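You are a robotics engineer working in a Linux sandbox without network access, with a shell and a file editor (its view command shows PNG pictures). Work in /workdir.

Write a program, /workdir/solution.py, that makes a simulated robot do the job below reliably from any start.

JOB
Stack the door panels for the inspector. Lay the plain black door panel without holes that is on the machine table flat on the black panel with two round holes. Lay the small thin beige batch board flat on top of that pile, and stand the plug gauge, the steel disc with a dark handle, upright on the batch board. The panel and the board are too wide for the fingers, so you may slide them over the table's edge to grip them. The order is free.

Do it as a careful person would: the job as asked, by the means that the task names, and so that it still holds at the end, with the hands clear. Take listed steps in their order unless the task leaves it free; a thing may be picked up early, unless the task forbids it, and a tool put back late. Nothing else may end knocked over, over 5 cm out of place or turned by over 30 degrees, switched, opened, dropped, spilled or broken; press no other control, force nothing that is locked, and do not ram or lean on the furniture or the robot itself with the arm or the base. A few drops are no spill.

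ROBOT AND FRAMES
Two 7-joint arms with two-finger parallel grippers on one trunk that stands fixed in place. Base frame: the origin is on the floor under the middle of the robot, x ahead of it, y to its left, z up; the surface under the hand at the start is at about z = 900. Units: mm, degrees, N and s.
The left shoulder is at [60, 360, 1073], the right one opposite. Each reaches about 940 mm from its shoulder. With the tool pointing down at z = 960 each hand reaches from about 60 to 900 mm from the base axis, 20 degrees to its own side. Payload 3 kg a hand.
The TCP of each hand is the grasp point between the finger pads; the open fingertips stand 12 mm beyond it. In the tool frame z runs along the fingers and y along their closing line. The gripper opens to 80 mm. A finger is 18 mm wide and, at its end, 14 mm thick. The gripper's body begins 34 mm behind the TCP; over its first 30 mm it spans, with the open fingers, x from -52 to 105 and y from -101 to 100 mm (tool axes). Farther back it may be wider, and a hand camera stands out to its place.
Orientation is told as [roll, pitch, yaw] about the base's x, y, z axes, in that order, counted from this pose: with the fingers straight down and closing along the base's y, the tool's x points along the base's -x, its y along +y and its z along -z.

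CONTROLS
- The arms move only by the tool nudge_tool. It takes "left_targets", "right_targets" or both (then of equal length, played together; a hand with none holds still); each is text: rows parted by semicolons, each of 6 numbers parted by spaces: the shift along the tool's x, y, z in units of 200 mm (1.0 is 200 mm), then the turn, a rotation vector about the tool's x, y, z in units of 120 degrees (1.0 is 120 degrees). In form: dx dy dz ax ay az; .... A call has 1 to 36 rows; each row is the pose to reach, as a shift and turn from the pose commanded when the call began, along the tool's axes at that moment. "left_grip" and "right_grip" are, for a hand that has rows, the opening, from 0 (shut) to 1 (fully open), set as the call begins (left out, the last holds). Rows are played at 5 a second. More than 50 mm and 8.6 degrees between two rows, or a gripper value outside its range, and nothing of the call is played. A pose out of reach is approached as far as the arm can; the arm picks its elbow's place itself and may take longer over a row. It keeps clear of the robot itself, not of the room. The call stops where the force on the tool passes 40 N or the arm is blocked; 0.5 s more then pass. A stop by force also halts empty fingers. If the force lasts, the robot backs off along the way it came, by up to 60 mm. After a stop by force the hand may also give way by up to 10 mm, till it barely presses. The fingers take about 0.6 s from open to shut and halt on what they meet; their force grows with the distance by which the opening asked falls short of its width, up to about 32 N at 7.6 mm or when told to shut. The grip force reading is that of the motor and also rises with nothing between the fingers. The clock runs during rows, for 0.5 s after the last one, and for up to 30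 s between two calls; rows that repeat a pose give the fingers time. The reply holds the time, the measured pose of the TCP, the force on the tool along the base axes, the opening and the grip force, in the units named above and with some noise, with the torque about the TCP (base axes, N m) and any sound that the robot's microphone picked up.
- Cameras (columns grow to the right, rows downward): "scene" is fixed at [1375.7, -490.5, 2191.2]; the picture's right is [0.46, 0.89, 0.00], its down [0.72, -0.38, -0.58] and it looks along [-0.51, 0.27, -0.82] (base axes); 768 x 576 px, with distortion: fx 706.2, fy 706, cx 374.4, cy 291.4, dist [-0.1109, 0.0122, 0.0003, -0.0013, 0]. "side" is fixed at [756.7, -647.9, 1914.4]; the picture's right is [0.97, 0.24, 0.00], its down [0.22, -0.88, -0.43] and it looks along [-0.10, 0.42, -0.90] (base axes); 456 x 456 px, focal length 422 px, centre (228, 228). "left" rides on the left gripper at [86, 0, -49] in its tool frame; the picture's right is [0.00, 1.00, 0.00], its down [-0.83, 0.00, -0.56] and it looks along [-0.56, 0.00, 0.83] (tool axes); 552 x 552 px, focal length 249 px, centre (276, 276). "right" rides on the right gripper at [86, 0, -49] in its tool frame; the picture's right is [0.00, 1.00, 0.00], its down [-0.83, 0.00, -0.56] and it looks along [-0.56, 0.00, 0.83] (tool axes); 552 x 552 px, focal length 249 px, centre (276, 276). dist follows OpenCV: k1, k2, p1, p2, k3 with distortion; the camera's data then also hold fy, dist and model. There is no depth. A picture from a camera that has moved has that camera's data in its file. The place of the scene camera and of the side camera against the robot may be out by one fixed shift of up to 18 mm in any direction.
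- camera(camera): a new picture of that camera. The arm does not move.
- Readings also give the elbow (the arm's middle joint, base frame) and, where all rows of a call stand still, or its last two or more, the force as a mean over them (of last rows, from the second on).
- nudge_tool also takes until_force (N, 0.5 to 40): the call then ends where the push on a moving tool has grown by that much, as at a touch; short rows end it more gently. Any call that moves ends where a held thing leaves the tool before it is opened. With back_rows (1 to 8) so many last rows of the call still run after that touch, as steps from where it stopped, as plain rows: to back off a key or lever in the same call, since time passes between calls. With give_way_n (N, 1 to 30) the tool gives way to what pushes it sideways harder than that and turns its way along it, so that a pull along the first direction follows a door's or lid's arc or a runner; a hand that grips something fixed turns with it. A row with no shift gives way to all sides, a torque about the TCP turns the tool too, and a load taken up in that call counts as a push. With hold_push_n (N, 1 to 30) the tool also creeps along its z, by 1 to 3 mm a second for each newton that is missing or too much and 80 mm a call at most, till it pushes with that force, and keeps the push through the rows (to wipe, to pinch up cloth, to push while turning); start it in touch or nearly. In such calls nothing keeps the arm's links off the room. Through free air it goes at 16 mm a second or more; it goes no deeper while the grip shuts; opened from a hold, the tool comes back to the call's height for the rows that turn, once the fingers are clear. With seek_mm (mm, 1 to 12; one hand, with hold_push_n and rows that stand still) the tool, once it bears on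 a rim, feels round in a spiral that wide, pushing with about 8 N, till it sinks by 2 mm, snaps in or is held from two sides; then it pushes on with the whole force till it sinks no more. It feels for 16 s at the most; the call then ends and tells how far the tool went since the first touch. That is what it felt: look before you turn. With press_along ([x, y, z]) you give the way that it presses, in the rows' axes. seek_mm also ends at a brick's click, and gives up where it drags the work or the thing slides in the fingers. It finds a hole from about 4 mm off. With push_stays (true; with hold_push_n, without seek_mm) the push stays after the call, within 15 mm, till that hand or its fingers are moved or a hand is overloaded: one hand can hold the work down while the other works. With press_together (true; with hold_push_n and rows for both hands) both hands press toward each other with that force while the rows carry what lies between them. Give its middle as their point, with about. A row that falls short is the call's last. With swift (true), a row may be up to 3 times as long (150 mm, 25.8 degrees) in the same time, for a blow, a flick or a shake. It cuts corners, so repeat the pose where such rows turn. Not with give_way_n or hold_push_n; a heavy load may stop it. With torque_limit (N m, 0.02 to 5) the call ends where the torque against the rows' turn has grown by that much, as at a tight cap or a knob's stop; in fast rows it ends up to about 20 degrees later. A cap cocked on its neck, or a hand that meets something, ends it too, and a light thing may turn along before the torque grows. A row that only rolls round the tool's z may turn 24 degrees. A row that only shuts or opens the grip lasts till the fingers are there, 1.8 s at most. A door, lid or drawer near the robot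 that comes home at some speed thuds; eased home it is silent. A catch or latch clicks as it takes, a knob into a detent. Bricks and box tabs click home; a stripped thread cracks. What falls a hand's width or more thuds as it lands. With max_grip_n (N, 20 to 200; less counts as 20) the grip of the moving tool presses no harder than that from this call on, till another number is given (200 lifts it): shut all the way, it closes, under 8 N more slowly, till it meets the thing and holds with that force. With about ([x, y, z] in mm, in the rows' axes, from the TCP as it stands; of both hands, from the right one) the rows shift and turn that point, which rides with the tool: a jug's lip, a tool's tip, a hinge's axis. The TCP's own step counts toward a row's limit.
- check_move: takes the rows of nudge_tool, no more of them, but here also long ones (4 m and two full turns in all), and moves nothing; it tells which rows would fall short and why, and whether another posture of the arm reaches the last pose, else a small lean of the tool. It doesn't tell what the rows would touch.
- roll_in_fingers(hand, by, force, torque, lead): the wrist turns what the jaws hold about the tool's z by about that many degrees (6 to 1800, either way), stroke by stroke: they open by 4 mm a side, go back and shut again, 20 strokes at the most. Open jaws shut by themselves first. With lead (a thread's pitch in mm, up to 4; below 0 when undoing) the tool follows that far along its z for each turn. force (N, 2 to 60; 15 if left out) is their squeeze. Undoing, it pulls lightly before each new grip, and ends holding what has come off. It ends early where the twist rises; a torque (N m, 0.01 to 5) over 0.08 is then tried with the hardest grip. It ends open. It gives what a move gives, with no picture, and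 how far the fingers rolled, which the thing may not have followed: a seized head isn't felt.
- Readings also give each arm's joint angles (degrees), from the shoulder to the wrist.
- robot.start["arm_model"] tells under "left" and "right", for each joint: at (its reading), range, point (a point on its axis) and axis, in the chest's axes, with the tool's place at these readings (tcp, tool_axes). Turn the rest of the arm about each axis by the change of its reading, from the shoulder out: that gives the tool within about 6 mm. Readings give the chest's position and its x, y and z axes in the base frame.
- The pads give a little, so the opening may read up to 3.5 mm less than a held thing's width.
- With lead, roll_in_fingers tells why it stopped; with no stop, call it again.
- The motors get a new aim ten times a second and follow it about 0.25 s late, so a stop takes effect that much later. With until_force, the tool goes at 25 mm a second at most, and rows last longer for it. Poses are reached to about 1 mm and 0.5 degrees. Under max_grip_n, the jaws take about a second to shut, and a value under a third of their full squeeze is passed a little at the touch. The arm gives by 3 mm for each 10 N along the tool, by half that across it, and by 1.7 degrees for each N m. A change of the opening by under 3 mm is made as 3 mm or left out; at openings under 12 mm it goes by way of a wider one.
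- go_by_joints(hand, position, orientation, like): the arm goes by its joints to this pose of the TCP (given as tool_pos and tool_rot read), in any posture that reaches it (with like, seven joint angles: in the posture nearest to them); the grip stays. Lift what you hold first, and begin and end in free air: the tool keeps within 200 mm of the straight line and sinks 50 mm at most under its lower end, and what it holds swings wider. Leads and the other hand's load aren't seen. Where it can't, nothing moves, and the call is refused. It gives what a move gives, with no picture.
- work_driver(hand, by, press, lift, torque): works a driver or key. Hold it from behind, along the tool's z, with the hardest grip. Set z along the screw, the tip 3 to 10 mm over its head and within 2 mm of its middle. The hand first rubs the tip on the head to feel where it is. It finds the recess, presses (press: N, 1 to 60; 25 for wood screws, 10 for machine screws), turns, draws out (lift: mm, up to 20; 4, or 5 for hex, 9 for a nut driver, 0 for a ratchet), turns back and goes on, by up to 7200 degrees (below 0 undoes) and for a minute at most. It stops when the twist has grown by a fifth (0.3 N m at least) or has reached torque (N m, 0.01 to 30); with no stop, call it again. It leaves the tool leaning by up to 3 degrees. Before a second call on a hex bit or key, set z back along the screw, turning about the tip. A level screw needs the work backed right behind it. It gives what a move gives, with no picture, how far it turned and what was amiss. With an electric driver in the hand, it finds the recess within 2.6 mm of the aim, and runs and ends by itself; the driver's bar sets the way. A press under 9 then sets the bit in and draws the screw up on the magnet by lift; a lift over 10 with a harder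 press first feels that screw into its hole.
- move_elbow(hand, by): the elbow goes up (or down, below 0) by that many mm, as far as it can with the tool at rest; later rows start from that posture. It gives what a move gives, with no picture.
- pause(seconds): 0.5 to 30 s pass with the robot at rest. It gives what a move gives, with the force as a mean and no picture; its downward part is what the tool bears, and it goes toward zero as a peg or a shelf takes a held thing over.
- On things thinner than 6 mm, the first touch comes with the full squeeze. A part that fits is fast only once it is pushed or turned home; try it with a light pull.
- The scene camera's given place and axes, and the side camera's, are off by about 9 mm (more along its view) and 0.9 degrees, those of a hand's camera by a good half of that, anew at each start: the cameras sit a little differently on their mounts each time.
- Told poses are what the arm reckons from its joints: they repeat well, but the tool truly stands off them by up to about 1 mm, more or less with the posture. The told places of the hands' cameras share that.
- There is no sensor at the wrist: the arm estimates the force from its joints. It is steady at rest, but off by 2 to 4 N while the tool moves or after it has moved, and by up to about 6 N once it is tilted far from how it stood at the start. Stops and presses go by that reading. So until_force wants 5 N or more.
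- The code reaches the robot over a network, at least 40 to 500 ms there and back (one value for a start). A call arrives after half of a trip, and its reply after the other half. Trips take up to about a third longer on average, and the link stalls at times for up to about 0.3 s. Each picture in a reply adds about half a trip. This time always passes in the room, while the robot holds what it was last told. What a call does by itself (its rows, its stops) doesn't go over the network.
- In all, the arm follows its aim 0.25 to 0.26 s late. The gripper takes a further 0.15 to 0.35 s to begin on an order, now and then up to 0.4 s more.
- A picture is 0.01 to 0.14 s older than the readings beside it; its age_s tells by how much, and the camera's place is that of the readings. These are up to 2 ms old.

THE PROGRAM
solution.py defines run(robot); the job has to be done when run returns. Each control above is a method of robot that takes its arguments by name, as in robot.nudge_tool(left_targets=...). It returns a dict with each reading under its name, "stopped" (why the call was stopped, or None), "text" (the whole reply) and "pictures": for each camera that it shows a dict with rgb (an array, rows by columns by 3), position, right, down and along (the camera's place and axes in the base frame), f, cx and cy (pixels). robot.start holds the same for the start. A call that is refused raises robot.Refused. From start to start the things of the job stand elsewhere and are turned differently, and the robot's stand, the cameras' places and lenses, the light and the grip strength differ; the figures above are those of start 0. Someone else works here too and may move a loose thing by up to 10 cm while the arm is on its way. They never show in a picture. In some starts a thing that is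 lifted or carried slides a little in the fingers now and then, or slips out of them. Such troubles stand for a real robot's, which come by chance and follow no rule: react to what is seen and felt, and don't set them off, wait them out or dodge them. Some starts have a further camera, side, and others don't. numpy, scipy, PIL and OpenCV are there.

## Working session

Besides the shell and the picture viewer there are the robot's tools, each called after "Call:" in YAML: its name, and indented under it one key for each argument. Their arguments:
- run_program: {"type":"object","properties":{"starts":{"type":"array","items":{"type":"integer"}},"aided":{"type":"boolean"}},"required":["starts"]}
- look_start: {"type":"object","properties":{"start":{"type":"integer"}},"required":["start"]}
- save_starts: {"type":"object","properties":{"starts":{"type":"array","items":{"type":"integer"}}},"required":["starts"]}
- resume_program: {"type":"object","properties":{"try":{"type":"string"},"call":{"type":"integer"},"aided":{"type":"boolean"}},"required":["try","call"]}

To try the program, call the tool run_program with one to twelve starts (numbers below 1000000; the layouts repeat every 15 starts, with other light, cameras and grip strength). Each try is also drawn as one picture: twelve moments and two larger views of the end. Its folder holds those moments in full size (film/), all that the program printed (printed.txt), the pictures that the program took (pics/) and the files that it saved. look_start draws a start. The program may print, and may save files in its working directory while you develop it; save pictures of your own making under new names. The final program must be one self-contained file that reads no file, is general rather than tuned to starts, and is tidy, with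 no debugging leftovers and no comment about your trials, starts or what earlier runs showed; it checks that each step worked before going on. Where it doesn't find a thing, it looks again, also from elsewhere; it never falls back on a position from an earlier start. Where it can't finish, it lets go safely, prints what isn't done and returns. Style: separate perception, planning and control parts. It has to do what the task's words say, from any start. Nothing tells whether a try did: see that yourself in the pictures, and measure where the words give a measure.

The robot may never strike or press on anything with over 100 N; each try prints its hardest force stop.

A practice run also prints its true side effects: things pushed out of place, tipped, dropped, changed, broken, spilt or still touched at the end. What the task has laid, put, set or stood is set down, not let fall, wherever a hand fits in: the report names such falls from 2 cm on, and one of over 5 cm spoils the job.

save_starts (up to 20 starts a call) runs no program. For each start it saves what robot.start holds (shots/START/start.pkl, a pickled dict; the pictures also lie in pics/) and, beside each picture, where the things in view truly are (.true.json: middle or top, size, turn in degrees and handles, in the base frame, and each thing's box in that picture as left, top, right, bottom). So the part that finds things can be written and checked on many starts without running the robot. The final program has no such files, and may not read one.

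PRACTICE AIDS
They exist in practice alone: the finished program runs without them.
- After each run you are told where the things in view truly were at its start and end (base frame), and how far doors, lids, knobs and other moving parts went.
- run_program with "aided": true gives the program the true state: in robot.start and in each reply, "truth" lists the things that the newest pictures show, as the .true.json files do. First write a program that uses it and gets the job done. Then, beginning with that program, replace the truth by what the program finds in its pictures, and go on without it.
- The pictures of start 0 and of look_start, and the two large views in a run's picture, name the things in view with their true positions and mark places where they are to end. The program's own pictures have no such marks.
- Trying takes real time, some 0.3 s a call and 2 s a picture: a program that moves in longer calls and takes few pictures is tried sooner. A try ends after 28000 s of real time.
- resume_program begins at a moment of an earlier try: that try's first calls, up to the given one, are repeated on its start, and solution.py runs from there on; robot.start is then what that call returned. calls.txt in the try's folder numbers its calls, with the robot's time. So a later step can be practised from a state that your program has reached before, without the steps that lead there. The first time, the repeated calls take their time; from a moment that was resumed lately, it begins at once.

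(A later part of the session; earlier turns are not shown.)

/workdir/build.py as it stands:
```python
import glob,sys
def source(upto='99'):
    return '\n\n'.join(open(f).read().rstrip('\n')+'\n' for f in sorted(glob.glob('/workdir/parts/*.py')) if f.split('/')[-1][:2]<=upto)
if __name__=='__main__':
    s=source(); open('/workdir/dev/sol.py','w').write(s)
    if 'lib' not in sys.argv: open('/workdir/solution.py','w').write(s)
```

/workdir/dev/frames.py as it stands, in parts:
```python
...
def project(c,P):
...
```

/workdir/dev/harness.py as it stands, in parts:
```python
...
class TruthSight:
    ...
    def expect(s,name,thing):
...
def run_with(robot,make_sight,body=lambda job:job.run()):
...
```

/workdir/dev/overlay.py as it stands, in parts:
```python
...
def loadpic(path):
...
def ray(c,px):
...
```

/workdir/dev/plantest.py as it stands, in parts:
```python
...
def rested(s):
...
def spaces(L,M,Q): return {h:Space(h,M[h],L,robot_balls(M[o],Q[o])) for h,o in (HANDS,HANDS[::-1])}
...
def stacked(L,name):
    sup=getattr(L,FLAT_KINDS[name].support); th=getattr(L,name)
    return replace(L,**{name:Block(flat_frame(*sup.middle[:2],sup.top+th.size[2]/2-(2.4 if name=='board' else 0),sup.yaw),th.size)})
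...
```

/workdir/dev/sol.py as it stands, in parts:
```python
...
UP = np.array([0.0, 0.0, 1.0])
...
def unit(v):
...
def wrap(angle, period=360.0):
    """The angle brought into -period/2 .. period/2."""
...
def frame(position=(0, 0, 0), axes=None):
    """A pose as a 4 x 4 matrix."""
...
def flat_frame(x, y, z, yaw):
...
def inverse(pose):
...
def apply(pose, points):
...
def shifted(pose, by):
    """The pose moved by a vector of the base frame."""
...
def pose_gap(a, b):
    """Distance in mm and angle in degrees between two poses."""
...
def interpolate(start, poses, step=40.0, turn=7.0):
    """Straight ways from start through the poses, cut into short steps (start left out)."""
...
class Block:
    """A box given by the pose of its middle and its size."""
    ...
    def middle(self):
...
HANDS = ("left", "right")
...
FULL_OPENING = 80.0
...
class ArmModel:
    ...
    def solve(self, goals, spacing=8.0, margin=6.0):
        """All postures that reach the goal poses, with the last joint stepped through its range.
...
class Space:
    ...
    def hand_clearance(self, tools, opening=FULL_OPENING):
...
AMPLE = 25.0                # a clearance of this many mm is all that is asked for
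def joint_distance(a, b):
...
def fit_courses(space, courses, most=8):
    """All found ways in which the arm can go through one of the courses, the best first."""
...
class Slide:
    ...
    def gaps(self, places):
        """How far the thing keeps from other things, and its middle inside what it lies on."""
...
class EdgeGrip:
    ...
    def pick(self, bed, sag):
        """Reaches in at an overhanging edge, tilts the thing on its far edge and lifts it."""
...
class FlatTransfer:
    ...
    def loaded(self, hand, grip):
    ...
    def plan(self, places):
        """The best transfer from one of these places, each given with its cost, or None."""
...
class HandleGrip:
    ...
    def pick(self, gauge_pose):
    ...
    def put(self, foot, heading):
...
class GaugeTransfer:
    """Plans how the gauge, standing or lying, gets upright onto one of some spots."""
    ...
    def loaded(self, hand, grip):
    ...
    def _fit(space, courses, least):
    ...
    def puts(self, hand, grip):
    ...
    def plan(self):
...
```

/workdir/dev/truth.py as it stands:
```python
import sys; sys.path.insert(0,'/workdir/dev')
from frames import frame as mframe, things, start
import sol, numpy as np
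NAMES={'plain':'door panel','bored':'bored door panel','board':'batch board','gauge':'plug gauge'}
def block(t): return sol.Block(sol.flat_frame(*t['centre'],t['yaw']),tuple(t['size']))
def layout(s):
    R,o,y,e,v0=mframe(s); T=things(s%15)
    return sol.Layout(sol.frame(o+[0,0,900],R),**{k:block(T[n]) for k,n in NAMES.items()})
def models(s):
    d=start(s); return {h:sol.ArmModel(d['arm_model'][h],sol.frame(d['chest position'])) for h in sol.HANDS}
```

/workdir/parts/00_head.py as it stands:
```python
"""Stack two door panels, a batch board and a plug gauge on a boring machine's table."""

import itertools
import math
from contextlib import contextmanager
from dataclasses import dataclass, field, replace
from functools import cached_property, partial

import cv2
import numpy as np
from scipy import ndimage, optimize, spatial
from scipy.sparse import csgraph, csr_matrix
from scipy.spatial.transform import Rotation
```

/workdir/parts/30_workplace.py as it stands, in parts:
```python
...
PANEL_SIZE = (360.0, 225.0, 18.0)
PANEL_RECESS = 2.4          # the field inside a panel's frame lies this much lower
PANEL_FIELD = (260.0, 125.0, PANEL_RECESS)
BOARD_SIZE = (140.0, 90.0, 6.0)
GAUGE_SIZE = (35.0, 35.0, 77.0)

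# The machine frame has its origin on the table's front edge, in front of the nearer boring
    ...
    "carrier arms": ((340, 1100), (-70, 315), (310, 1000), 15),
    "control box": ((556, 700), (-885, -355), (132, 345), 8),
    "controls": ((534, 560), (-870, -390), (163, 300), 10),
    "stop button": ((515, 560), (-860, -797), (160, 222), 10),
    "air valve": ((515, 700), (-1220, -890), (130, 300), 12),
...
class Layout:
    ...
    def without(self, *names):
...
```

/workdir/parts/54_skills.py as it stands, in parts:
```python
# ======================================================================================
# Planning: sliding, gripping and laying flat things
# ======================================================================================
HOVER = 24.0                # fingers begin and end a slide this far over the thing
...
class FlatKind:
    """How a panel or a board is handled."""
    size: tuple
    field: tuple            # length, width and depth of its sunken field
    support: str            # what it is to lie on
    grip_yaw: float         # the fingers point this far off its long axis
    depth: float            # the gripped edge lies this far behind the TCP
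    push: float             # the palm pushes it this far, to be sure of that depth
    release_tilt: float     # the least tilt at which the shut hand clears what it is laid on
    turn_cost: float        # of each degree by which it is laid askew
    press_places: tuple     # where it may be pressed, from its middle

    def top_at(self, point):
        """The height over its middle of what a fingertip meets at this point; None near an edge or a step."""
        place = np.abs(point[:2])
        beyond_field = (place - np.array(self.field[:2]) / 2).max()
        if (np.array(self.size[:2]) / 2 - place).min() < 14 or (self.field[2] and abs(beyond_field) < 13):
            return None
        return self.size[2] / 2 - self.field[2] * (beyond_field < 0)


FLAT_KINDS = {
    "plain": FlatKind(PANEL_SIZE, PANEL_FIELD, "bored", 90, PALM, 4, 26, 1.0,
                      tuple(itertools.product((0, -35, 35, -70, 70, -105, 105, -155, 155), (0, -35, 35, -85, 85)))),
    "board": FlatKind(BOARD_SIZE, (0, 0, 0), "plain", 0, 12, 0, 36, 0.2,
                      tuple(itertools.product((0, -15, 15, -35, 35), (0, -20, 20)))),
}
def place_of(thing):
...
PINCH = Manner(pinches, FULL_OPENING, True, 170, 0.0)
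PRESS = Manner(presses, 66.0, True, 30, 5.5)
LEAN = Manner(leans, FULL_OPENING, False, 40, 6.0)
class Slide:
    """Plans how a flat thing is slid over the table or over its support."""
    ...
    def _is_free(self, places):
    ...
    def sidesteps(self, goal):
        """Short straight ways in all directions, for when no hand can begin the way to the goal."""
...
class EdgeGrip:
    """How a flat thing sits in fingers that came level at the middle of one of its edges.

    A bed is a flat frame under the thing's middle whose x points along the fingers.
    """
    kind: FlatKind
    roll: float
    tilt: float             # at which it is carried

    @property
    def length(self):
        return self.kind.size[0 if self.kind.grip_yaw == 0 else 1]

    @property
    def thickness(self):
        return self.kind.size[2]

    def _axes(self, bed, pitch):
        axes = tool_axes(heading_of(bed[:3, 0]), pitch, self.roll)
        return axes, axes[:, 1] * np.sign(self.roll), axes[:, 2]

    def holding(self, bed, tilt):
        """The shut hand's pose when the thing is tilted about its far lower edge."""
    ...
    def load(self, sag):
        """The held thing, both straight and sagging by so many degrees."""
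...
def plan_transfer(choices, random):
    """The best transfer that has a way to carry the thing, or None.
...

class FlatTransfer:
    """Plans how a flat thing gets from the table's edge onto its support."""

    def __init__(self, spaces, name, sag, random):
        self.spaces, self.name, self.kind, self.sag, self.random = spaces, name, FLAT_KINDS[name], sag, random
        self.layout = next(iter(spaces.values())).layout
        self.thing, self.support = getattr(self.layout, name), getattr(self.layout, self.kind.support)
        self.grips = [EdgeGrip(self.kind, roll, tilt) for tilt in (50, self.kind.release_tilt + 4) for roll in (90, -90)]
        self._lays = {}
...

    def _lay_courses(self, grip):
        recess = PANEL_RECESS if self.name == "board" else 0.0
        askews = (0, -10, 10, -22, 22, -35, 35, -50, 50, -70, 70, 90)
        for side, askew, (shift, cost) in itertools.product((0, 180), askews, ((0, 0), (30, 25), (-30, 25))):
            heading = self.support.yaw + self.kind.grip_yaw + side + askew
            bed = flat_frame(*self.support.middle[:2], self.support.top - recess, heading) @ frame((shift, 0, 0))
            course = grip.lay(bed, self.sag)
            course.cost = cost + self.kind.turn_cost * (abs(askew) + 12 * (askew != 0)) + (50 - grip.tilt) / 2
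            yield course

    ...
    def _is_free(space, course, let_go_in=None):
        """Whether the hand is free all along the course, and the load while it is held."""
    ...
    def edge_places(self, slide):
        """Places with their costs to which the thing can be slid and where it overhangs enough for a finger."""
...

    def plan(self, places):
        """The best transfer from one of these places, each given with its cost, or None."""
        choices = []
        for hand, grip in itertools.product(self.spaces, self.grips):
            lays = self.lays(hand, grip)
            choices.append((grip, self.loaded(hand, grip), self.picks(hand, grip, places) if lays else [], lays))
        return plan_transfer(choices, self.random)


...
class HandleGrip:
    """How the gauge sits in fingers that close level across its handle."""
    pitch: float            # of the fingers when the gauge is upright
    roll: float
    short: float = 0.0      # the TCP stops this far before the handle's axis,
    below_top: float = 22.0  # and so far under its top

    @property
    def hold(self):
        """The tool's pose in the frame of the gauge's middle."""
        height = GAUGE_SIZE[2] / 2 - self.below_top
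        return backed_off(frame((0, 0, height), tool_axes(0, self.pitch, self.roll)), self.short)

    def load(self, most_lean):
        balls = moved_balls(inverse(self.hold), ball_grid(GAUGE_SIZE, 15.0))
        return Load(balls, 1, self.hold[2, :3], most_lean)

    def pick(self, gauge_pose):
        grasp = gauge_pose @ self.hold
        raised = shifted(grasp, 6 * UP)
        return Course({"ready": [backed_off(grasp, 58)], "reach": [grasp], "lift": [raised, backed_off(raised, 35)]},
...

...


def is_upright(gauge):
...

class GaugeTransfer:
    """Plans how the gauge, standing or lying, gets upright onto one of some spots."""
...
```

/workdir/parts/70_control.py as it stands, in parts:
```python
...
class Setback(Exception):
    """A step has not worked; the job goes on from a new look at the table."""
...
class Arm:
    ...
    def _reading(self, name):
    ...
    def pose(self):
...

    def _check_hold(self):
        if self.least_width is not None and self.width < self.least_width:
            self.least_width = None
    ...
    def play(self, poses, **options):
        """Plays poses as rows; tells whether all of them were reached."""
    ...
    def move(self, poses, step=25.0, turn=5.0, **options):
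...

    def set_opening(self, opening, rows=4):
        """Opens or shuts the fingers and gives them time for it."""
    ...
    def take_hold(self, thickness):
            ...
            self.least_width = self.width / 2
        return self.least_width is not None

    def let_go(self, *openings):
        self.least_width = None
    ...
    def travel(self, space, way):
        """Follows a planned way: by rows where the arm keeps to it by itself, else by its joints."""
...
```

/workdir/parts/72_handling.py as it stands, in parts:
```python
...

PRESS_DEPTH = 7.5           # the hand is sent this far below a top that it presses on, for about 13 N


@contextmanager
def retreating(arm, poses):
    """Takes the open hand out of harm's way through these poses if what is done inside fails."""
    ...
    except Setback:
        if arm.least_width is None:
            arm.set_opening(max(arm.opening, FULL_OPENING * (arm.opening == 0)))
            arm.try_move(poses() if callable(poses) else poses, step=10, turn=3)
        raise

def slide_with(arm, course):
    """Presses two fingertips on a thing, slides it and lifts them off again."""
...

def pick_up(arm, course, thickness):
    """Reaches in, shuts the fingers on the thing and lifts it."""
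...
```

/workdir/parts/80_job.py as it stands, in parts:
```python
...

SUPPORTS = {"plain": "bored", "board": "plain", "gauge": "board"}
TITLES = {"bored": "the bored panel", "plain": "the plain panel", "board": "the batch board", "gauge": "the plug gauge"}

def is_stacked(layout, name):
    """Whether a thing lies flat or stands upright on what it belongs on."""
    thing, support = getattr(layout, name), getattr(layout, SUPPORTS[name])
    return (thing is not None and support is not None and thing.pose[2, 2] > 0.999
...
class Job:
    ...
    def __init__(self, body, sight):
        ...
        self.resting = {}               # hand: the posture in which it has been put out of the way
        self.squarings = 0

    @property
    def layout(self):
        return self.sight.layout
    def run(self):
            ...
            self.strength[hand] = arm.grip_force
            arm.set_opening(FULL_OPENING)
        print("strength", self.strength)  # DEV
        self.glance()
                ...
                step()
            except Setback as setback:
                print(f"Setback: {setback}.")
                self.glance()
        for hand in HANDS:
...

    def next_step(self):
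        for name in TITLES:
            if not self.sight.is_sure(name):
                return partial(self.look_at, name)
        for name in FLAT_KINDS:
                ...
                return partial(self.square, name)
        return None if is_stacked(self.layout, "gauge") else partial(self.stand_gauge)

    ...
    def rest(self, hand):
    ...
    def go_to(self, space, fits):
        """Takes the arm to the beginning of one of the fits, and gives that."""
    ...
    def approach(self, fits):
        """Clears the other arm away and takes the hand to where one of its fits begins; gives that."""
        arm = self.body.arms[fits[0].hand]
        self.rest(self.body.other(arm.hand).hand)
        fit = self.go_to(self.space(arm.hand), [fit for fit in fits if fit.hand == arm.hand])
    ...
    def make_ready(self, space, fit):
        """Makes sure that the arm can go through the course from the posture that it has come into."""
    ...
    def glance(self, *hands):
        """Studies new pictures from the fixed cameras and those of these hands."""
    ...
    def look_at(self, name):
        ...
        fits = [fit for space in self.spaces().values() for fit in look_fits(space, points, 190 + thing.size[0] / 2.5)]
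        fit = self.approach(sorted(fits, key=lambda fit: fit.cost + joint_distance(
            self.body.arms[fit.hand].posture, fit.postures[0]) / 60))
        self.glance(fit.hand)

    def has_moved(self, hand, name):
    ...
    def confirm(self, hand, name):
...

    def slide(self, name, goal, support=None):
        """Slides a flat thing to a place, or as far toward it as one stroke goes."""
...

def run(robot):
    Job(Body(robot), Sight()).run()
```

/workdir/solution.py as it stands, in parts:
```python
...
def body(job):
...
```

View /workdir/out/sheet.png

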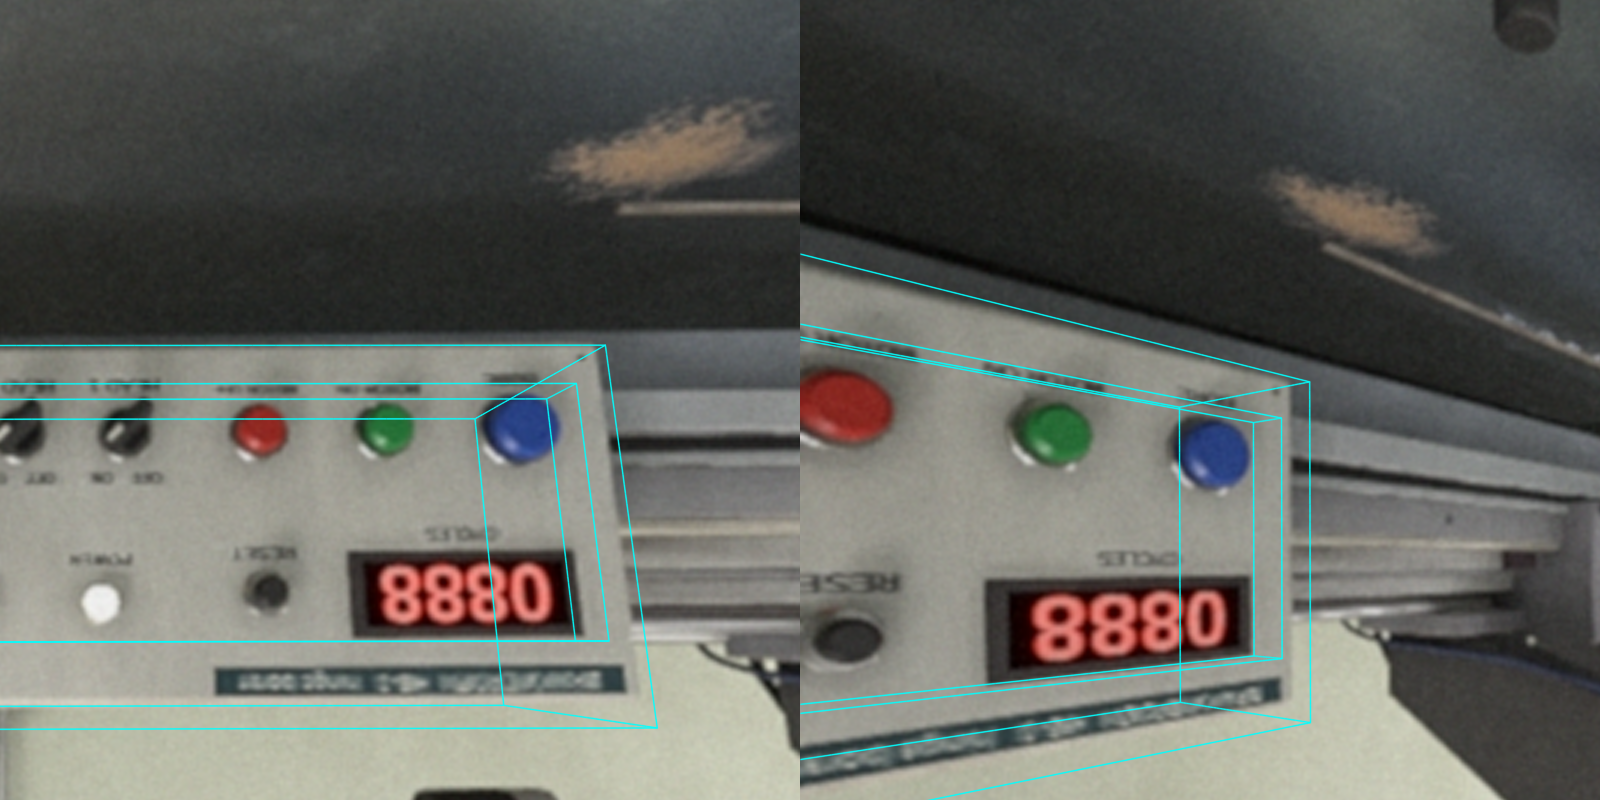

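```bash
cd /workdir && cat > dev/dbg1.py <<'EOF'
from overlay import *
R,o,y,e,v0=frame(0); o=o+[0,0,900]
cs=[];offs=[]
for f in ('030_right','034_right'):
    c=loadpic(f'/workdir/runs/006_start0/pics/{f}.png')
    px,_=project(c,(R@np.array([545,-480,170])+o)[None]); x,y=(px[0]*3).astype(int)
    offs.append((np.clip(x-400,0,1656-800),np.clip(y-400,0,1656-800))); cs.append(c)
def tri(ps):
    A=np.zeros((3,3));b=np.zeros(3);rs=[]
    for c,off,p in zip(cs,offs,ps):
        d=ray(c,(np.array(p)+off+.5)/3-.5); M=np.eye(3)-np.outer(d,d); A+=M; b+=M@c['position']; rs.append(d)
    X=np.linalg.solve(A,b); return np.round(R.T@(X-o)),np.round(np.degrees(np.arccos(rs[0]@rs[1])),1)
print([np.round(R.T@(c['position']-o)) for c in cs])
for n,ps in {'low corner':[(597,345),(490,388)],'top corner':[(640,693),(490,700)],'blue':[(524,425),(416,452)],'green':[(386,425),(256,432)],'reset':[(268,592),(48,637)]}.items(): print(n,tri(ps))
# ray-plane
for n,k,p in (('low corner',0,(597,345)),('low corner',1,(490,388)),('top corner',0,(640,693)),('top corner',1,(490,700)),('switch',0,(125,428))):
    c=cs[k]; d=R.T@ray(c,(np.array(p)+offs[k]+.5)/3-.5); q=R.T@(c['position']-o)
    print(n,[np.round(q+d*(u-q[0])/d[0]).tolist() for u in (556,566)])
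EOF
cd dev; python3 dbg1.py
```

```text
[array([ 150., -659.,  300.]), array([ 150., -659.,  250.])]
low corner (array([ 511., -397.,  151.]), np.float64(6.0))
top corner (array([ 534., -381.,  325.]), np.float64(6.0))
blue (array([ 525., -430.,  189.]), np.float64(6.3))
green (array([ 517., -505.,  192.]), np.float64(6.9))
reset (array([ 539., -562.,  275.]), np.float64(7.2))
low corner [[556.0, -360.0, 132.0], [566.0, -352.0, 128.0]]
low corner [[556.0, -368.0, 139.0], [566.0, -361.0, 136.0]]
top corner [[556.0, -361.0, 327.0], [566.0, -354.0, 328.0]]
top corner [[556.0, -369.0, 329.0], [566.0, -362.0, 331.0]]
switch [[556.0, -633.0, 182.0], [566.0, -632.0, 179.0]]
```

```bash
cd /workdir && python3 - <<'EOF'
p='parts/30_workplace.py'; s=open(p).read()
s=s.replace('''    "control box": ((556, 700), (-885, -355), (132, 345), 8),
    "controls": ((534, 560), (-870, -390), (163, 300), 10),
''','''    "control box": ((560, 700), (-885, -355), (131, 340), 6),
    "buttons": ((547, 560), (-585, -394), (167, 300), 7),
    "switches": ((534, 560), (-870, -612), (163, 300), 10),
''')
open(p,'w').write(s)
EOF
python3 build.py lib; export OMP_NUM_THREADS=1 OPENBLAS_NUM_THREADS=1; cd dev; cat > dbg1.py <<'EOF'
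from plantest import *
L,M,Q=rested(2); L=stacked(stacked(L,'plain'),'board'); S=spaces(L,M,Q); rng=np.random.default_rng(0)
g=GaugeTransfer(S,[np.array([*L.board.middle[:2],L.board.top])],rng)
for h in HANDS[:1]:
  for grip in g.grips:
    sp=g.loaded(h,grip); cs=[grip.pick(p) for p in g.poses]; gaps=np.array([sp.hand_clearance(c.steps).min() for c in cs])
    f=g._fit(sp,cs,3)
    print(h,grip,np.round(gaps.max(),1),wrap(g.HEADINGS[gaps.argmax()]-L.inward),len(f),f and round(f[0].clearance),len(g.puts(h,grip)))
tr=g.plan(); print(tr and (tr.pick.hand,tr.grip,tr.pick.clearance,tr.put.clearance))
EOF
python3 dbg1.py
```

```text
left HandleGrip(pitch=90, roll=0, short=0.0, below_top=22.0) -34.0 -5.0 0 [] 90
left HandleGrip(pitch=70, roll=0, short=0.0, below_top=22.0) -15.9 -5.0 0 [] 87
left HandleGrip(pitch=56, roll=0, short=0.0, below_top=22.0) 4.4 -5.0 15 17 87
left HandleGrip(pitch=48, roll=0, short=0.0, below_top=22.0) 7.6 -25.0 14 31 85
left HandleGrip(pitch=68, roll=180, short=0.0, below_top=22.0) -36.0 -25.0 0 [] 90
left HandleGrip(pitch=45, roll=180, short=0.0, below_top=22.0) -24.6 -85.0 0 [] 83
left HandleGrip(pitch=20, roll=180, short=0.0, below_top=22.0) 0.6 -5.0 0 [] 65
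left HandleGrip(pitch=10, roll=180, short=3, below_top=20) 8.3 -45.0 10 20 64
left HandleGrip(pitch=4, roll=180, short=3, below_top=15) 5.5 -45.0 9 13 30
('left', HandleGrip(pitch=48, roll=0, short=0.0, below_top=22.0), np.float64(28.67243194580078), np.float64(25.58077142184385))
```

```bash
cd /workdir && python3 - <<'EOF'
p='parts/70_control.py'; s=open(p).read()
s=s.replace('''    def set_opening(self, opening, rows=4):''','''    def persist(self, poses, step, turn, tries=4):
        """Goes through the poses; where a jolt stops the hand, it goes on gently from there."""
        steps = interpolate(self.aim, poses, step, turn)
        for _ in range(tries):
            if self.play(steps):
                return
            nearest = np.argmin([sum(pose_gap(self.aim, pose)) for pose in steps])
            steps = np.concatenate([interpolate(self.aim, steps[nearest:nearest + 1], 1.0, turn), steps[nearest + 1:]])
        raise Setback(f"the {self.hand} hand is held up again and again")

    def set_opening(self, opening, rows=4):''')
open(p,'w').write(s)

p='parts/72_handling.py'; s=open(p).read()
a=s.index('PRESS_DEPTH'); b=s.index('@contextmanager')
s=s[:a]+s[b:]
a=s.index('def slide_with'); b=s.index('def pick_up')
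s=s[:a]+'''def feel_top(arm, touch, sink):
    """Sends the hand so far below the top of a thing; gives how far over the touch pose that top is."""
    arm.move([shifted(touch, 5 * UP)], step=5, until_force=10)
    for depth in (sink, sink + 2, sink + 4):
        arm.persist([shifted(touch, -depth * UP)], 0.8, 1)
        if arm.pose[2, 3] - arm.aim[2, 3] > max(1.2, sink - 2):
            return arm.pose[2, 3] - touch[2, 3]
    raise Setback("the fingers find nothing to press on")


def pinch_frame(arm, touch):
    """Takes a panel's frame between the fingers; gives how far over the touch pose the hand is then."""
    width = (PANEL_SIZE[1] - PANEL_FIELD[1]) / 2
    level = feel_top(arm, touch, 2.5) + 1.1
    if level > PANEL_RECESS + 0.3:
        raise Setback("the finger has not come down into the panel's field")
    for opening in (FULL_OPENING, width + 10, width - 6):
        arm.opening = opening
        arm.persist([shifted(touch, level * UP)] * (1 if opening == FULL_OPENING else 5), 1, 1)
    if abs(arm.width - width) > 2.5:
        raise Setback("the fingers have not got hold of the panel's frame")
    return level


def slide_with(arm, course):
    """Puts the hand on a flat thing, slides it and takes the hand off again."""
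    touch, manner = course.legs["touch"][0], course.manner
    with retreating(arm, lambda: [shifted(arm.pose, HOVER * UP)]):
        level = pinch_frame(arm, touch) if manner is PINCH else feel_top(arm, touch, manner.sink) - manner.sink
        print("  touched", round(level + manner.sink, 1), arm.width, arm._reading("force"))  # DEV
        way = [shifted(pose, level * UP) for pose in course.legs["slide"]]
        arm.persist(way + way[-1:], 10, 2.2)
        print("  slid", np.round(arm.pose[:3, 3] - arm.aim[:3, 3], 1), arm.width, arm._reading("force"))  # DEV
        if manner is PINCH:
            arm.opening = arm.width + 14
            arm.persist(way[-1:] * 4, 1, 1)
        arm.persist([shifted(way[-1], (manner.sink + 4) * UP)], 4, 1)
    arm.opening = FULL_OPENING
    arm.move(course.legs["leave"], step=12)


'''+s[b:]
s=s.replace('''            arm.set_opening(max(arm.opening, FULL_OPENING * (arm.opening == 0)))
''','''            arm.set_opening(FULL_OPENING)
''')
open(p,'w').write(s)

p='parts/80_job.py'; s=open(p).read()
a=s.index('    def slide(self'); b=s.index('def run(robot)')
s=s[:a]+'''    def whim(self):
        """A random cost that makes the next try differ from those that have just failed."""
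        return self.random.uniform(0, 40 * min(self.failures, 4))

    def slide(self, planner, goal):
        """Slides a flat thing to a place, or as far toward it as one stroke goes."""
        name, spaces, way = planner.name, self.spaces(), planner.way(goal)
        ways = ([] if way is None else [way]) + planner.sidesteps(goal)
        strokes = ([fit for space in spaces.values() for fit in planner.strokes(space, way)] for way in ways)
        fits = next(filter(None, strokes), None)
        if not fits:
            raise Setback(f"no way is found to slide {TITLES[name]}")
        whims = {manner: 2 * self.whim() for manner in (PINCH, PRESS, LEAN)}
        fit = self.approach([replace(fit, course=replace(fit.course, cost=fit.course.cost + self.whim()
                                                         + whims[fit.course.manner])) for fit in fits])
        self.make_ready(self.space(fit.hand).without(name), fit)
        self.confirm(fit.hand, name)
        print("  stroke", fit.hand, fit.course.manner.touches.__name__, len(fit.postures) - 2, "steps; goal", np.round(goal, 1), "cl", round(fit.clearance), "from thing", np.round(apply(inverse(planner.thing.pose), fit.course.legs["touch"][0][:3, 3])))  # DEV
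        self.sight.expect(name, Block(fit.course.outcome, planner.thing.size))
        slide_with(self.body.arms[fit.hand], fit.course)

    def square(self, name):
        self.squarings += 1
        self.slide(Slide(self.layout, name, SUPPORTS[name]), place_of(getattr(self.layout, SUPPORTS[name])))

    def transfer_planner(self, name):
        if name == "gauge":
            return GaugeTransfer(self.spaces(), self.random)
        sag = float(np.clip(3.2 * (22.5 - min(self.strength.values())), 3, 26)) if name == "plain" else 4.0
        return FlatTransfer(self.spaces(), name, sag, self.random)

    def fetch(self, name):
        """Picks a thing up if a hand can take it where it lies, else slides it toward the table's edge."""
        planner = self.transfer_planner(name)
        transfer = planner.plan()
        if transfer:
            return self.pick(name, planner, transfer)
        if name in FLAT_KINDS:
            slide = Slide(self.layout, name)
            transfer = planner.plan([(place, cost + self.whim()) for place, cost in planner.edge_places(slide)])
        if not transfer:
            raise Setback(f"no way is found to move {TITLES[name]}")
        return self.slide(slide, transfer.pick.course.place)

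    def pick(self, name, planner, transfer):
        arm = self.body.arms[transfer.pick.hand]
        print("  transfer", arm.hand, {k: v for k, v in vars(transfer.grip).items() if k != "kind"}, round(transfer.pick.clearance), round(transfer.put.clearance), transfer.put.course.cost)  # DEV
        self.approach([transfer.pick])
        self.make_ready(self.space(arm.hand).without(name), transfer.pick)
        self.confirm(arm.hand, name)
        self.sight.expect(name, planner.thing)
        self.holding = name, planner, transfer
        pick_up(arm, transfer.pick.course, transfer.grip.thickness)
        self.glance(arm.hand)  # DEV
        self.sight.expect(name, None)
        arm.travel(planner.loaded(arm.hand, transfer.grip), transfer.way)
        self.put(transfer.put)

    def deliver(self):
        """Plans anew how to take the held thing to its support."""
        name, earlier, transfer = self.holding
        planner = earlier.in_spaces(self.spaces())
        hand, grip = transfer.pick.hand, transfer.grip
        self.put(self.go_to(planner.loaded(hand, grip), planner.puts(hand, grip)))

    def put(self, fit):
        name, planner, _ = self.holding
        arm = self.body.arms[fit.hand]
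        self.make_ready(self.space(arm.hand), fit)
        self.confirm(arm.hand, SUPPORTS[name])
        self.sight.expect(name, Block(fit.course.outcome, planner.thing.size))
        (stand_down if name == "gauge" else lay_down)(arm, fit.course)


'''+s[b:]
s=s.replace('''        self.squarings = 0
''','''        self.squarings = 0
        self.failures = 0               # of late
        self.holding = None             # the thing that was last picked up, its planner and its transfer
''')
s=s.replace('''                step()
            except Setback as setback:
''','''                step()
                self.failures *= 0.7
            except Setback as setback:
                self.failures += 1
''')
s=s.replace('''    def next_step(self):
''','''    def next_step(self):
        if any(arm.is_holding for arm in self.body.arms.values()):
            return partial(self.deliver)
''')
s=s.replace("else partial(self.stand_gauge)",'else partial(self.fetch, "gauge")')
s=s.replace('''        arm = self.body.arms[fits[0].hand]
        self.rest(self.body.other''','''        arm = self.body.arms[min(fits, key=lambda fit: fit.cost).hand]
        self.rest(self.body.other''')
s=s.replace('''        fit = self.approach(sorted(fits, key=lambda fit: fit.cost + joint_distance(
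            self.body.arms[fit.hand].posture, fit.postures[0]) / 60))
        self.glance(fit.hand)
''','''        hand = min(fits, key=lambda fit: fit.cost + joint_distance(self.body.arms[fit.hand].posture, fit.postures[0]) / 60).hand
        self.approach([fit for fit in fits if fit.hand == hand])
        self.glance(hand)
''')
open(p,'w').write(s)

p='parts/70_control.py'; s=open(p).read()
s=s.replace('''    def _check_hold(self):
        if self.least_width is not None and''','''    @property
    def is_holding(self):
        return self.least_width is not None

    def _check_hold(self):
        if self.is_holding and''')
s=s.replace("        return self.least_width is not None\n\n    def let_go","        return self.is_holding\n\n    def let_go")
open(p,'w').write(s)

p='parts/54_skills.py'; s=open(p).read()
a=s.index('class FlatTransfer'); b=s.index('    def _lay_courses')
s=s[:a]+'''class TransferPlanner:
    """Plans how a thing gets onto its support; spaces gives the room of each arm."""

    def __init__(self, spaces, name, random):
        self.spaces, self.name, self.random = spaces, name, random
        self.thing = getattr(self.layout, name)

    @property
    def layout(self):
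        return next(iter(self.spaces.values())).layout

    @property
    def support(self):
        return getattr(self.layout, SUPPORTS[self.name])

    def in_spaces(self, spaces):
        """This planner for a layout that has changed since."""
        planner = copy.copy(self)
        planner.spaces = spaces
        return planner

    def _plan(self, picks_of):
        choices = []
        for hand, grip in itertools.product(self.spaces, self.grips):
            picks = picks_of(hand, grip)
            choices.append((grip, self.loaded(hand, grip), picks, self.puts(hand, grip) if picks else []))
        return plan_transfer(choices, self.random)


class FlatTransfer(TransferPlanner):
    """Plans how a flat thing gets from the table's edge onto its support."""

    def __init__(self, spaces, name, sag, random):
        super().__init__(spaces, name, random)
        self.kind, self.sag = FLAT_KINDS[name], sag
        self.grips = [EdgeGrip(self.kind, roll, tilt) for tilt in (50, self.kind.release_tilt + 4) for roll in (90, -90)]

    def loaded(self, hand, grip):
        return self.spaces[hand].without(self.name).holding(grip.load(self.sag))

    def puts(self, hand, grip):
        """The fits that lay the thing on its support, the best first."""
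        space = self.loaded(hand, grip)
        return fit_courses(space, [course for course in self._lay_courses(grip) if self._is_free(space, course, "ease")])

'''+s[b:]
a=s.index('    def plan(self, places):'); b=s.index('# ======================================================================================\n# Planning: the gauge')
s=s[:a]+'''    def plan(self, places=None):
        """The best transfer from where the thing lies, or from one of these places with their costs; or None."""
        return self._plan(partial(self.picks, places=[(place_of(self.thing), 0.0)] if places is None else places))


'''+s[b:]
a=s.index('class GaugeTransfer')
s=s[:a]+'''class GaugeTransfer(TransferPlanner):
    """Plans how the gauge, standing or lying, gets upright onto the board."""

    HEADINGS = range(0, 360, 20)

    def __init__(self, spaces, random):
        super().__init__(spaces, "gauge", random)
        if is_upright(self.thing):
            self.grips = [HandleGrip(*numbers) for numbers in (
                (90, 0), (70, 0), (56, 0), (48, 0), (68, 180), (45, 180), (20, 180), (10, 180, 3, 20), (4, 180, 3, 15))]
            self.poses = [flat_frame(*self.thing.middle, heading) for heading in self.HEADINGS]
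        else:
            self.grips = [HandleGrip(pitch, 180, 6.0) for pitch in (20, 12)]
            axis = self.thing.pose[:3, 2]
            level = unit(np.cross(UP, axis))
            self.poses = [frame(self.thing.middle, np.column_stack([np.cross(level, axis), level, axis]))]

    def loaded(self, hand, grip):
        return self.spaces[hand].without("gauge").holding(grip.load(35.0 if is_upright(self.thing) else 125.0))

    @staticmethod
    def _fit(space, courses, least):
        gaps = [space.hand_clearance(course.steps).min() for course in courses]
        return fit_courses(space, [replace(course, cost=course.cost + max(0.0, AMPLE - gap))
                                   for course, gap in zip(courses, gaps) if gap >= least], most=5)

    def picks(self, hand, grip):
        return self._fit(self.loaded(hand, grip), [grip.pick(pose) for pose in self.poses],
                         3 if is_upright(self.thing) else 0)

    def puts(self, hand, grip):
        foot = np.array([*self.support.middle[:2], self.support.top])
        return self._fit(self.loaded(hand, grip), [grip.put(foot, heading) for heading in self.HEADINGS], 8)

    def plan(self):
        return self._plan(self.picks)
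'''
s=s.replace('''    support: str            # what it is to lie on
''','').replace('PANEL_FIELD, "bored", 90','PANEL_FIELD, 90').replace('(0, 0, 0), "plain", 0, 12','(0, 0, 0), 0, 12')
s=s.replace('''    below_top: float = 22.0  # and so far under its top
''','''    below_top: float = 22.0  # and so far under its top
    thickness = 20.0
''')
open(p,'w').write(s)
p='parts/80_job.py'; s=open(p).read()
line='SUPPORTS = {"plain": "bored", "board": "plain", "gauge": "board"}\n'
s=s.replace(line,''); open(p,'w').write(s)
p='parts/30_workplace.py'; s=open(p).read()
s=s.replace('GAUGE_SIZE = (35.0, 35.0, 77.0)\n','GAUGE_SIZE = (35.0, 35.0, 77.0)\n'+line); open(p,'w').write(s)
p='parts/00_head.py'; s=open(p).read()
s=s.replace('import itertools','import copy\nimport itertools'); open(p,'w').write(s)
p='dev/plantest.py'; s=open(p).read()
s=s.replace("FLAT_KINDS[name].support","SUPPORTS[name]").replace("GaugeTransfer(S,[np.array([*L.board.middle[:2],L.board.top])],rng)","GaugeTransfer(S,rng)"); open(p,'w').write(s)
p='parts/72_handling.py'; s=open(p).read()
s=s.replace("if arm.least_width is None:","if not arm.is_holding:"); open(p,'w').write(s)
EOF
python3 build.py lib; export OMP_NUM_THREADS=1 OPENBLAS_NUM_THREADS=1; cd dev; python3 plantest.py 0 3; cd ..; cat > dev/aided.py <<'EOF'
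import sys; sys.path.insert(0,'/workdir/dev')
from harness import *
def run(robot): run_with(robot,TruthSight)
EOF
cp dev/aided.py solution.py
```

```text
0 plain r r90 t30 spot (43,7,105) cl 28 | lay head 12 cost 10 cl 35 | carry 49 cl 20 | t1 2.9 | from (104,97,-112) > l90 c37 (43,7,-75) t 3.6
0 board r r90 t50 spot (27,-971,15) cl 28 | lay head 102 cost 0 cl 45 | carry 37 cl 21 | t1 3.9 | from (206,-881,-113) > r90 c45 (27,-971,-165) t 4.6
0 gauge ('right', HandleGrip(pitch=68, roll=180, short=0.0, below_top=22.0), 46, 42, 29) t 0.5
3 plain r r90 t50 spot (43,-63,105) cl 44 | lay head 174 cost 0 cl 32 | carry 54 cl 8 | t1 3.7 | from (162,27,119) > l90 c14 (43,-63,105) t 4.4
3 board r r90 t50 spot (31,-972,0) cl 31 | lay head -96 cost 0 cl 43 | carry 54 cl 20 | t1 2.5 | from (61,-792,-17) > r58 c38 (31,-972,-17) > r90 c42 (31,-972,0) t 3.3
3 gauge ('right', HandleGrip(pitch=90, roll=0, short=0.0, below_top=22.0), 46, 44, 32) t 0.7
```

Call:
run_program:
  starts: [0]
  aided: true

```text
start 0: the program ran to its end; ended at 455 s after 286 calls; force stops 2, the hardest at 40 N; side effects: none; picture: runs/022_start0/film.png
truly, at the start (base frame, mm): door panel middle [654.0, 456.0, 909.0], turned -112.0 degrees; bored door panel middle [662.0, -10.0, 909.0], turned 102.0 degrees; batch board middle [756.0, -522.0, 903.0], turned -113.0 degrees; plug gauge middle [852.0, -103.0, 938.0], turned -107.0 degrees; second cup bit middle [696.0, 359.0, 1102.0], turned to 0.0 degrees (shut 0.0, open 360.0); second boring head middle [694.0, 359.0, 1290.0], slid to -0.0 (shut 0.0, open 192.0); second depth wheel middle [650.0, 359.0, 1398.0], turned to 180.0 degrees (shut 0.0, open 180.0)
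truly, at the end (base frame, mm): door panel middle [663.0, -10.0, 927.0], turned -78.0 degrees; bored door panel middle [657.0, -11.0, 909.0], turned 102.0 degrees; batch board middle [663.0, 5.0, 936.0], turned -88.0 degrees; plug gauge middle [664.0, 5.0, 977.0], turned -106.0 degrees
truly, parts that move: second cup bit turns from 0 (shut) to 360 (open) degrees: 0 at the start, 0 to 0 on the way, 0 at the end; second boring head slides from 0 (shut) to 192 (open) mm: -0 at the start, -0 to -0 on the way, -0 at the end; second depth wheel turns from 0 (shut) to 180 (open) degrees: 180 at the start, 180 to 180 on the way, 180 at the end; hinge arm turns from 0 (shut) to 100 (open) degrees: -0 at the start, -0 to -0 on the way, -0 at the end; hinge arm turns from 0 (shut) to 100 (open) degrees: -0 at the start, -0 to -0 on the way, -0 at the end; hinge arm turns from 0 (shut) to 100 (open) degrees: -0 at the start, -0 to -0 on the way, -0 at the end; emergency stop button slides from 0 (shut) to 12 (open) mm: 0 at the start, 0 to 0 on the way, 0 at the end; air valve lever turns from 0 (shut) to 90 (open) degrees: 90 at the start, 90 to 90 on the way, 90 at the end
END calls 300 real 426 steps 18 setbacks 0
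```

```bash
cd /workdir && cat runs/022_start0/notes.txt
```

```text
layout 0
strength {'left': 22.2, 'right': 25.3}
STEP look_at ('bored',) 28.5
STEP look_at ('plain',) 47.8
STEP look_at ('board',) 54.0
STEP look_at ('gauge',) 79.8
STEP fetch ('plain',) 84.7
  stroke left pinches 8 steps; goal [593. 366. 105.] cl 37 from thing [ 50. -88.  19.]
  touched 0.5 49.5 [0.4, -1.1, 1.4]
   [79] nudge_tool stopped: stopped in row 16 (left hand): the force on the tool passed its limit at 40 N (the readings are from after the stop); the commanded pose is now the me
   [80] nudge_tool stopped: stopped in row 13 (left hand): the force on the tool passed its limit at 40 N (the readings are from after the stop); the commanded pose is now the me
  slid [ 0.7  1.1 -0.7] 49.9 [0.0, 2.7, 1.9]
STEP look_at ('plain',) 131.4
   true plain [592.0, 386.0, 909.0] -76.0 tilt 0 off ([-19.6, 4.2, 0.0], -1.0) u 42
STEP fetch ('plain',) 135.2
  transfer right {'roll': -90, 'tilt': 30} 24 37 10.0
held 17.9 32.2 [-0.2, 1.1, 0.8]
lifted 17.9 31.5 [1.4, 2.5, -12.3]
   true plain [614.0, 392.0, 1012.0] -76.0 tilt 30 off ([-0.5, 22.8, 103.0], 0.0) u 64
   held plain [681.0, -4.0, 1030.0] -78.0 30 [965.0, 1096.0]
landed 17.9 [0.6, 0.1, -8.4]
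lowered 17.9 [2.5, 1.6, -7.0]
eased [1.0, 1.3, 0.1]
STEP look_at ('plain',) 196.8
   true plain [714.0, 5.0, 927.0] -79.0 tilt 0 off ([3.9, -54.0, 0.0], -1.0) u 164
   true gauge [862.0, -101.0, 938.0] -106.0 tilt 0 off ([-4.8, 9.0, 0.0], 1.0) u 312
misfit plain 54.1 1.0
STEP square ('plain',) 203.2
  stroke left pinches 3 steps; goal [662. -10. 102.] cl 31 from thing [  0. -88.  19.]
  touched 0.6 49.5 [0.2, 1.5, 3.1]
  slid [ 0.9  1.9 -0.4] 49.5 [3.4, 2.5, 0.9]
STEP look_at ('plain',) 246.6
   true plain [663.0, -10.0, 927.0] -78.0 tilt 0 off ([0.2, 1.0, 0.0], 0.0) u 113
   true bored [657.0, -11.0, 909.0] 102.0 tilt 0 off ([0.1, 5.1, 0.0], 0.0) u 107
misfit plain 6.1 0.0
STEP fetch ('board',) 260.9
  stroke right presses 11 steps; goal [ 577.1 -612.    15. ] cl 37 from thing [ 0.  0. 15.]
  touched 0.2 65.5 [-1.8, -1.1, 13.5]
  slid [ 1.3 -0.5  5.6] 65.5 [3.9, -2.3, 12.5]
STEP look_at ('board',) 307.0
   true board [591.0, -611.0, 903.0] -156.0 tilt 0 off ([-13.7, 2.6, 0.0], 9.0) u 41
misfit plain 6.1 0.0
STEP fetch ('board',) 310.4
  stroke right presses 3 steps; goal [ 577.1 -656.    15. ] cl 32 from thing [ 0.  0. 15.]
  touched 0.0 65.5 [-0.6, -0.8, 15.7]
  slid [1.3 1.1 5.9] 65.5 [3.5, 4.6, 15.0]
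STEP look_at ('board',) 329.8
   true board [577.0, -654.0, 903.0] -164.0 tilt 0 off ([-0.4, -2.0, 0.0], 1.0) u 27
misfit plain 6.1 0.0
STEP fetch ('board',) 333.1
  transfer right {'roll': 90, 'tilt': 50} 30 43 4.4
held 5.9 32.0 [0.4, 2.3, -2.8]
lifted 5.9 32.4 [1.8, -1.0, -0.6]
   true board [603.0, -646.0, 1001.0] -165.0 tilt 50 off ([-27.2, -0.5, 98.0], -1.0) u 53
   held board [662.0, 18.0, 1035.0] -89.0 50 [980.0, 1091.0]
landed 5.9 [-0.4, -2.4, 2.8]
lowered 5.9 [0.9, 1.2, 1.3]
eased [-0.6, 1.1, 3.5]
STEP look_at ('board',) 383.1
   true board [663.0, 5.0, 936.0] -88.0 tilt 0 off ([15.0, -0.5, -0.6], 0.0) u 113
misfit plain 6.1 0.0
misfit board 15.0 10.0
STEP fetch ('gauge',) 390.4
  transfer right {'pitch': 68, 'roll': 180, 'short': 0.0, 'below_top': 22.0} 24 45 0.0
held 21.1 32.1 [1.0, -0.8, 1.1]
lifted 21.1 31.4 [2.1, -0.5, -3.4]
   true gauge [852.0, -110.0, 977.0] -106.0 tilt 0 off ([11.4, -7.1, 39.0], 0.0) u 302
   held gauge [664.0, 5.0, 1013.0] -106.0 0 [975.0, 1052.0]
stood [-0.2  0.  -0.1] 21.1 [3.1, 0.4, 2.8]
STEP look_at ('gauge',) 433.4
   true gauge [664.0, 5.0, 977.0] -106.0 tilt 0 off ([0.8, -0.6, -0.5], 34.0) u 114
misfit plain 6.1 0.0
misfit board 15.0 10.0
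```

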